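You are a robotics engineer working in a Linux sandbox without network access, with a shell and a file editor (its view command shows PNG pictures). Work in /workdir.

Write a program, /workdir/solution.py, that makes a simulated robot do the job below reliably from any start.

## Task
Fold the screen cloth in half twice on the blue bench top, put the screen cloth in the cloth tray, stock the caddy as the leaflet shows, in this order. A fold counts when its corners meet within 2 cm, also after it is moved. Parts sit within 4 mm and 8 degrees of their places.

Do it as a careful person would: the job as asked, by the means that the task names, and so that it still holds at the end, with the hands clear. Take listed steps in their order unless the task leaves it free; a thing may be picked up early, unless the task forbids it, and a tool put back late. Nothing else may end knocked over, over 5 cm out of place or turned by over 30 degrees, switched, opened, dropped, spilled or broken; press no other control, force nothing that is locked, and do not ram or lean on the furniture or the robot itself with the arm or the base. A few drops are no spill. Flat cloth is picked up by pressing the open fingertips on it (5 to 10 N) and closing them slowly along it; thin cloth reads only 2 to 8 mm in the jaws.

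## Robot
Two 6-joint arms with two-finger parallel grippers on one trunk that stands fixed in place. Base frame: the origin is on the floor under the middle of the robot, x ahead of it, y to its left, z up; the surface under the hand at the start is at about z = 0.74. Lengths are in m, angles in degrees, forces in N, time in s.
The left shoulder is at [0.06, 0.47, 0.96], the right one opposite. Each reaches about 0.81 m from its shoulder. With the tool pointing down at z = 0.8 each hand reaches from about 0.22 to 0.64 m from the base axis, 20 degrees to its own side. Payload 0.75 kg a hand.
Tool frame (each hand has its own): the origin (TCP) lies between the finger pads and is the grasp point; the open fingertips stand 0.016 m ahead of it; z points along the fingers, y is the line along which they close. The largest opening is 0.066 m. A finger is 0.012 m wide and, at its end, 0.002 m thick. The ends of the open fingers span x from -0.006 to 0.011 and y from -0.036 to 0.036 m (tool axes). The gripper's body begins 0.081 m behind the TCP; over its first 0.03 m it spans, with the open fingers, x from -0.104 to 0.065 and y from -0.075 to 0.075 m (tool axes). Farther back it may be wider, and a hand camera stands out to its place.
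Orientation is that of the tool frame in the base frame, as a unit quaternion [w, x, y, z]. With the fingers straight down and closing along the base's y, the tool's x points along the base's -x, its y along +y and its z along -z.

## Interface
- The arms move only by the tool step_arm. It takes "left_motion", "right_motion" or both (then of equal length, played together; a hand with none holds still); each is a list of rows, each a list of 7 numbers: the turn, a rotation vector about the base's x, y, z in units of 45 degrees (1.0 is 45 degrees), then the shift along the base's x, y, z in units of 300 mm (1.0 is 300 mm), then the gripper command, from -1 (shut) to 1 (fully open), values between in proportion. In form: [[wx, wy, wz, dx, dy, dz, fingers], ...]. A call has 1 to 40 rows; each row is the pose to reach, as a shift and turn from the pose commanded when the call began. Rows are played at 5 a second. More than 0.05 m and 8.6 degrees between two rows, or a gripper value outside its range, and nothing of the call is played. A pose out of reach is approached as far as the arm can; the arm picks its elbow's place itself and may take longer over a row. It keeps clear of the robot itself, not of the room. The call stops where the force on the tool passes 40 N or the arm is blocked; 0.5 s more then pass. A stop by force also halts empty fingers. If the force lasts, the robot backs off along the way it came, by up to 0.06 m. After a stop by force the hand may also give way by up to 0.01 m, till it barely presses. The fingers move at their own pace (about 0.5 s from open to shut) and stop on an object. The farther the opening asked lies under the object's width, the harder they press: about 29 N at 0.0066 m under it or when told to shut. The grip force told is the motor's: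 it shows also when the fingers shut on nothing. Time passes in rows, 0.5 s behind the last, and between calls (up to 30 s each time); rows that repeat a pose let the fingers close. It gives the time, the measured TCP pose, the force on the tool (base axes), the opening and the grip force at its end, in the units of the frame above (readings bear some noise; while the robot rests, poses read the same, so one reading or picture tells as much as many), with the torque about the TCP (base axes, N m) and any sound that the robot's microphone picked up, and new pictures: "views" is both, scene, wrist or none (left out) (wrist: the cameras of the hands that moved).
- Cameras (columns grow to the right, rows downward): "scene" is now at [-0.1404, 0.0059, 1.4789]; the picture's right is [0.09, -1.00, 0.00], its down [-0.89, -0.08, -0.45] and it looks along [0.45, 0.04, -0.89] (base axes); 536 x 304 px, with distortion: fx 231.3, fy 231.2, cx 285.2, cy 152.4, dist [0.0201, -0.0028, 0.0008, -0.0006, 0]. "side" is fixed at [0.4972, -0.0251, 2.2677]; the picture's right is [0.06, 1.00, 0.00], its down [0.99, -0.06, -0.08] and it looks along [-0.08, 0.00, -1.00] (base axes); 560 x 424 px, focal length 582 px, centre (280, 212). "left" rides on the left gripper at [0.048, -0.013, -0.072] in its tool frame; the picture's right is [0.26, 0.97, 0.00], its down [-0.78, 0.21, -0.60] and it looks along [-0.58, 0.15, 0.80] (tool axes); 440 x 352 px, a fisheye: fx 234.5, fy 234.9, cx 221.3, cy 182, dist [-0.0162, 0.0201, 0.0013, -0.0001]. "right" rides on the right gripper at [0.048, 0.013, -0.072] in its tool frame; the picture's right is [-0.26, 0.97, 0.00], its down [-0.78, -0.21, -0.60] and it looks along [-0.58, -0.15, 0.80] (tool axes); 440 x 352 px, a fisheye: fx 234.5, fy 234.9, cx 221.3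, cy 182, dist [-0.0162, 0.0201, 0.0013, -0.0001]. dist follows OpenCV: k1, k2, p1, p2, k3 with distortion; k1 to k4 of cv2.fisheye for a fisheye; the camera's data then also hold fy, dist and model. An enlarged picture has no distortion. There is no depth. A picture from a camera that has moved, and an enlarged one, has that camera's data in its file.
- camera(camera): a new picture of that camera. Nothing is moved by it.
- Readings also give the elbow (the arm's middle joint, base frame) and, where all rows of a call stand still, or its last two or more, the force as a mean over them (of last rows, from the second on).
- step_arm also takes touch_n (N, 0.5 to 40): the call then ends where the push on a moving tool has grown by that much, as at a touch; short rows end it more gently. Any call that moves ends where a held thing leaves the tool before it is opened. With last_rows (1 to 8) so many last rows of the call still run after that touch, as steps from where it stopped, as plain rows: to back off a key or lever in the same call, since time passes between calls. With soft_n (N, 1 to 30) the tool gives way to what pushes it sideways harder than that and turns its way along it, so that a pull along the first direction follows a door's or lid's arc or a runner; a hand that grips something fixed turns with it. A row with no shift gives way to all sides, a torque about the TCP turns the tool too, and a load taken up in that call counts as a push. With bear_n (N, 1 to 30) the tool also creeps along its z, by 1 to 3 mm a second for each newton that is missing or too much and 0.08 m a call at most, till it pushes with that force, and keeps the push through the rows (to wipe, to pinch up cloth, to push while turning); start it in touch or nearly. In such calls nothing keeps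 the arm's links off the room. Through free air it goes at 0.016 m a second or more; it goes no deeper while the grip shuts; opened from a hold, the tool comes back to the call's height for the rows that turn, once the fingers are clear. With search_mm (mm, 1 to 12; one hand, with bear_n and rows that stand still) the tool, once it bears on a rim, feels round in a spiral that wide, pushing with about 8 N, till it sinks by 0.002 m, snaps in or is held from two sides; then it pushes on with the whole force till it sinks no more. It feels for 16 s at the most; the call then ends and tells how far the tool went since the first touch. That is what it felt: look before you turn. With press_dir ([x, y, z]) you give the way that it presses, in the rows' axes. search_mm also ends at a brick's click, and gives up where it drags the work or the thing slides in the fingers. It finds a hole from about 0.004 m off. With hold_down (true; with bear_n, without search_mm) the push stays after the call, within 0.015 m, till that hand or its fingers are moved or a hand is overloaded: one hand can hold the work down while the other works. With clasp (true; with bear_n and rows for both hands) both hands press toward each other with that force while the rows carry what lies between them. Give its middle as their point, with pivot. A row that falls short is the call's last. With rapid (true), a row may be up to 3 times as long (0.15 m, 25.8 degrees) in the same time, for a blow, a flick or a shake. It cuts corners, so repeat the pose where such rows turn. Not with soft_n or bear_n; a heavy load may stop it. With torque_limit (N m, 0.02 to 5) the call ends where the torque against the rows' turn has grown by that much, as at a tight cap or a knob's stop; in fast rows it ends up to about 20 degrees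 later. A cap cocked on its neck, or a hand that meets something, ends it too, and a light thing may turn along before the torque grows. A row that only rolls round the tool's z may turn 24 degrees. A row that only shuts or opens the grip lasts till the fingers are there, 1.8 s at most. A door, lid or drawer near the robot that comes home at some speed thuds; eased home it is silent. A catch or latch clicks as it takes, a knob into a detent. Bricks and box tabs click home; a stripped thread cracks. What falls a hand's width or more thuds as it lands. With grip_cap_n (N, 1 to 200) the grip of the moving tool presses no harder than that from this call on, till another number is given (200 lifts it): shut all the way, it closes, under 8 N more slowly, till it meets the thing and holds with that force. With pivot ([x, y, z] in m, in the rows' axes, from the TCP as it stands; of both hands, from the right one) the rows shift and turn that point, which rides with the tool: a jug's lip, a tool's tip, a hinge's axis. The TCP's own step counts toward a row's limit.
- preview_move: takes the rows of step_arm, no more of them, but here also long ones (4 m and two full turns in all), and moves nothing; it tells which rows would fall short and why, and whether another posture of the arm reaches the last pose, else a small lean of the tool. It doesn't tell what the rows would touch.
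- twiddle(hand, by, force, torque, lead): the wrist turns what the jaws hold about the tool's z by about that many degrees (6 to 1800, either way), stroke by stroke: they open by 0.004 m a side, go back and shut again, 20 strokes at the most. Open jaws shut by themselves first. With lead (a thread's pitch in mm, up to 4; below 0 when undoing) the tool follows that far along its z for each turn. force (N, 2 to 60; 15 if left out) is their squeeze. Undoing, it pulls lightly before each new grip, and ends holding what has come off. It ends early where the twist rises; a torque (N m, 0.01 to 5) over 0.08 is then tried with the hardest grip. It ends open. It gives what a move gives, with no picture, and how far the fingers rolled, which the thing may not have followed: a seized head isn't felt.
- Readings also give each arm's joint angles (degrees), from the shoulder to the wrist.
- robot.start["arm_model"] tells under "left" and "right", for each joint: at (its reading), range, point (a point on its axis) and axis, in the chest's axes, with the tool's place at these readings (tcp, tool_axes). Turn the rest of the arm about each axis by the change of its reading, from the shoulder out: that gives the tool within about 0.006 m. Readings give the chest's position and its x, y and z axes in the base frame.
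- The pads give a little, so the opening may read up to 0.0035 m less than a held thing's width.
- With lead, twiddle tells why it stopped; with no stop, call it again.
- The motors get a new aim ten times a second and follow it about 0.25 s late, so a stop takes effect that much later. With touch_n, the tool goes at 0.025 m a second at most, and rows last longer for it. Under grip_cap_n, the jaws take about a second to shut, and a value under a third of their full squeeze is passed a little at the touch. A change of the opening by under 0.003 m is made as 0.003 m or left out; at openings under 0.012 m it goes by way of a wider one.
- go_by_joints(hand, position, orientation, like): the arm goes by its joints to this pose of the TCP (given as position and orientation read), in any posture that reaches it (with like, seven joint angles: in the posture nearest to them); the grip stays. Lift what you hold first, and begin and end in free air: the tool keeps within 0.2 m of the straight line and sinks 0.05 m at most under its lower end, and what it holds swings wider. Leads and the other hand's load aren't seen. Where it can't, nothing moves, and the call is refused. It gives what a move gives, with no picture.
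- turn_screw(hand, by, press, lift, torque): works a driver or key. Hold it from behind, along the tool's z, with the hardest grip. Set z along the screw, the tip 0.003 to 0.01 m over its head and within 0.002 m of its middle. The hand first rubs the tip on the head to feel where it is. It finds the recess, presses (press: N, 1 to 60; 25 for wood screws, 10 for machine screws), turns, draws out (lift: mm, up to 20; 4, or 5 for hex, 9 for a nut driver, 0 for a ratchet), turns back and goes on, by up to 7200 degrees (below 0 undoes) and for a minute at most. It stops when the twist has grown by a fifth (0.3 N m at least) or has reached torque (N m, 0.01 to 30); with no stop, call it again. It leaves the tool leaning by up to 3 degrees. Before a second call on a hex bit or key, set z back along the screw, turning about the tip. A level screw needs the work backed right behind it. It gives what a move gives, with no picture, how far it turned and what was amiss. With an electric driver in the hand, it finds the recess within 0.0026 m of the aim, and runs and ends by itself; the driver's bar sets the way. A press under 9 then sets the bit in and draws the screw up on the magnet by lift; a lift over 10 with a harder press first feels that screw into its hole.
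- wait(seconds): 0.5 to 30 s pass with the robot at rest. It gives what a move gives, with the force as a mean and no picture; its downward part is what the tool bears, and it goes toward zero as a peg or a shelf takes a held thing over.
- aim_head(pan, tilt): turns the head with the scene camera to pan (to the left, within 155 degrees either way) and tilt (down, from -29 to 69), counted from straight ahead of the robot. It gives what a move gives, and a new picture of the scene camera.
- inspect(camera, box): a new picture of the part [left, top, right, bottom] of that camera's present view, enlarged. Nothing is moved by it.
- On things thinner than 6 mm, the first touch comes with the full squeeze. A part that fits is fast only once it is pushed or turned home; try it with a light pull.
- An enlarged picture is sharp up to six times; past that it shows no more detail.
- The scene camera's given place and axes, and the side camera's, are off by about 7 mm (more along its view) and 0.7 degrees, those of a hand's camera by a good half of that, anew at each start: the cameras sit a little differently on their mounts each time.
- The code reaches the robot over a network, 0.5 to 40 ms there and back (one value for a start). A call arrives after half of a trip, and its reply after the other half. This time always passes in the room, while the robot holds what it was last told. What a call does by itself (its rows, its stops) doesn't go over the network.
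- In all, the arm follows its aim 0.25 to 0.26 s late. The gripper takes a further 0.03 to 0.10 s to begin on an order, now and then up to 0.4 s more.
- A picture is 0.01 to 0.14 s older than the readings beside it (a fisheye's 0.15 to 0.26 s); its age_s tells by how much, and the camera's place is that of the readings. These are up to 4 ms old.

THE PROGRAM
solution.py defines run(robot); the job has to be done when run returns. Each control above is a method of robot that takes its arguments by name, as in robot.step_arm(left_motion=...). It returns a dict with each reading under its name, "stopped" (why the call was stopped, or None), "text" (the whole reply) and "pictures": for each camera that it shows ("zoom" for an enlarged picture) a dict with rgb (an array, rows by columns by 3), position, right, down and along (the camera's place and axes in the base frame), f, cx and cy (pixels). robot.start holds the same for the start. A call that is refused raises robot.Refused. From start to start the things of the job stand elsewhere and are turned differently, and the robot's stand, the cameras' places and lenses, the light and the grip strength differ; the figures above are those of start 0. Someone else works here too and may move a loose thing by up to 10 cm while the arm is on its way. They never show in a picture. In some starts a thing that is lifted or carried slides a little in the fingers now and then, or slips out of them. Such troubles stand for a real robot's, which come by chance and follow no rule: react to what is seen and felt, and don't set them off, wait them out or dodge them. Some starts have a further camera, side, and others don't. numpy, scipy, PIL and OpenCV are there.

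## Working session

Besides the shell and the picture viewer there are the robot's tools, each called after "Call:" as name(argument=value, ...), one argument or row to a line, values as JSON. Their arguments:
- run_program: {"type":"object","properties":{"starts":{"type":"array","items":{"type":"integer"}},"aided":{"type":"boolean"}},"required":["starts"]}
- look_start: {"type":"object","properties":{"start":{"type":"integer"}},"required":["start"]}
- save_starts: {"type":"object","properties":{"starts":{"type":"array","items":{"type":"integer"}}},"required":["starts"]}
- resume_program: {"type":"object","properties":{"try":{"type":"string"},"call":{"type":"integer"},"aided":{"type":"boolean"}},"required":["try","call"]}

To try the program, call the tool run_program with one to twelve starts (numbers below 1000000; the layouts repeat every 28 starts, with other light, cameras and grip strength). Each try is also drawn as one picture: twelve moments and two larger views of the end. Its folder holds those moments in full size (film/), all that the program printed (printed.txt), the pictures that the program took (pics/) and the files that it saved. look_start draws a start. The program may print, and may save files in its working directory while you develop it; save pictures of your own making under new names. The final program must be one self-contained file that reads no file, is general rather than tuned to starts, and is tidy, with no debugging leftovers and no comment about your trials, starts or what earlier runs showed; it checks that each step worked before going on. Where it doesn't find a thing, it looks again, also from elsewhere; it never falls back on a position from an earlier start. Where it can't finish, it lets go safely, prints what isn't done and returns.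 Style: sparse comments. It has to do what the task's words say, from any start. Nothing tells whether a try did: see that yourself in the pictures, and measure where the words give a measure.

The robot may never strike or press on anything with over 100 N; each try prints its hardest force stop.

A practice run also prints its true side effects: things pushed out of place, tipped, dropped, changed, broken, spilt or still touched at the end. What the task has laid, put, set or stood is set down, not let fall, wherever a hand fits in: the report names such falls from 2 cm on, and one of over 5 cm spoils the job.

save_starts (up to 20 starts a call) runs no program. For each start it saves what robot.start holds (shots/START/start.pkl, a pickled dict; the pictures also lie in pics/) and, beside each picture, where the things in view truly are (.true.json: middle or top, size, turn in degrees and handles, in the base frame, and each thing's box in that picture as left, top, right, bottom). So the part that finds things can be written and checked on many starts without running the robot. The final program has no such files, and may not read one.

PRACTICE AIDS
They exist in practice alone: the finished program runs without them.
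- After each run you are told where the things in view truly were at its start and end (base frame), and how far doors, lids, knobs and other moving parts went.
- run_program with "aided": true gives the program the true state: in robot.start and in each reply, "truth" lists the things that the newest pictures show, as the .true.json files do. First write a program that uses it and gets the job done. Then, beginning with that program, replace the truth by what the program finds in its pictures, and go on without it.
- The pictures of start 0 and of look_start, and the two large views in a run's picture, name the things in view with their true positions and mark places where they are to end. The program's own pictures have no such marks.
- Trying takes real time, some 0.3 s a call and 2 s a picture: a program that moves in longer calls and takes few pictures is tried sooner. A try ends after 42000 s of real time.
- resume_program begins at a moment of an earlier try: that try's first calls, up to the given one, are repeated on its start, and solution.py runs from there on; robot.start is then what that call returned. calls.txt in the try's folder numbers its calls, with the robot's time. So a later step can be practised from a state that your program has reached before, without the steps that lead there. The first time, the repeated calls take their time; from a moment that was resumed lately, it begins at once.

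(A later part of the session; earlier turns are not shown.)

```bash
cd /workdir && ls runs | tail -15 && wc -l src/*.py solution.py
```

```text
323_start361
323_start389
324_start476
325_start625
325_start626
325_start627
325_start628
325_start629
325_start630
325_start631
325_start632
325_start633
325_start634
325_start635
325_start636
   170 src/a_base.py
   284 src/b_rig.py
    53 src/c_room.py
   119 src/c_see.py
   250 src/c_things.py
   186 src/d_bench.py
   228 src/e_parts.py
   557 src/f_cloth.py
    51 src/g_run.py
  1847 solution.py
  3745 total
```

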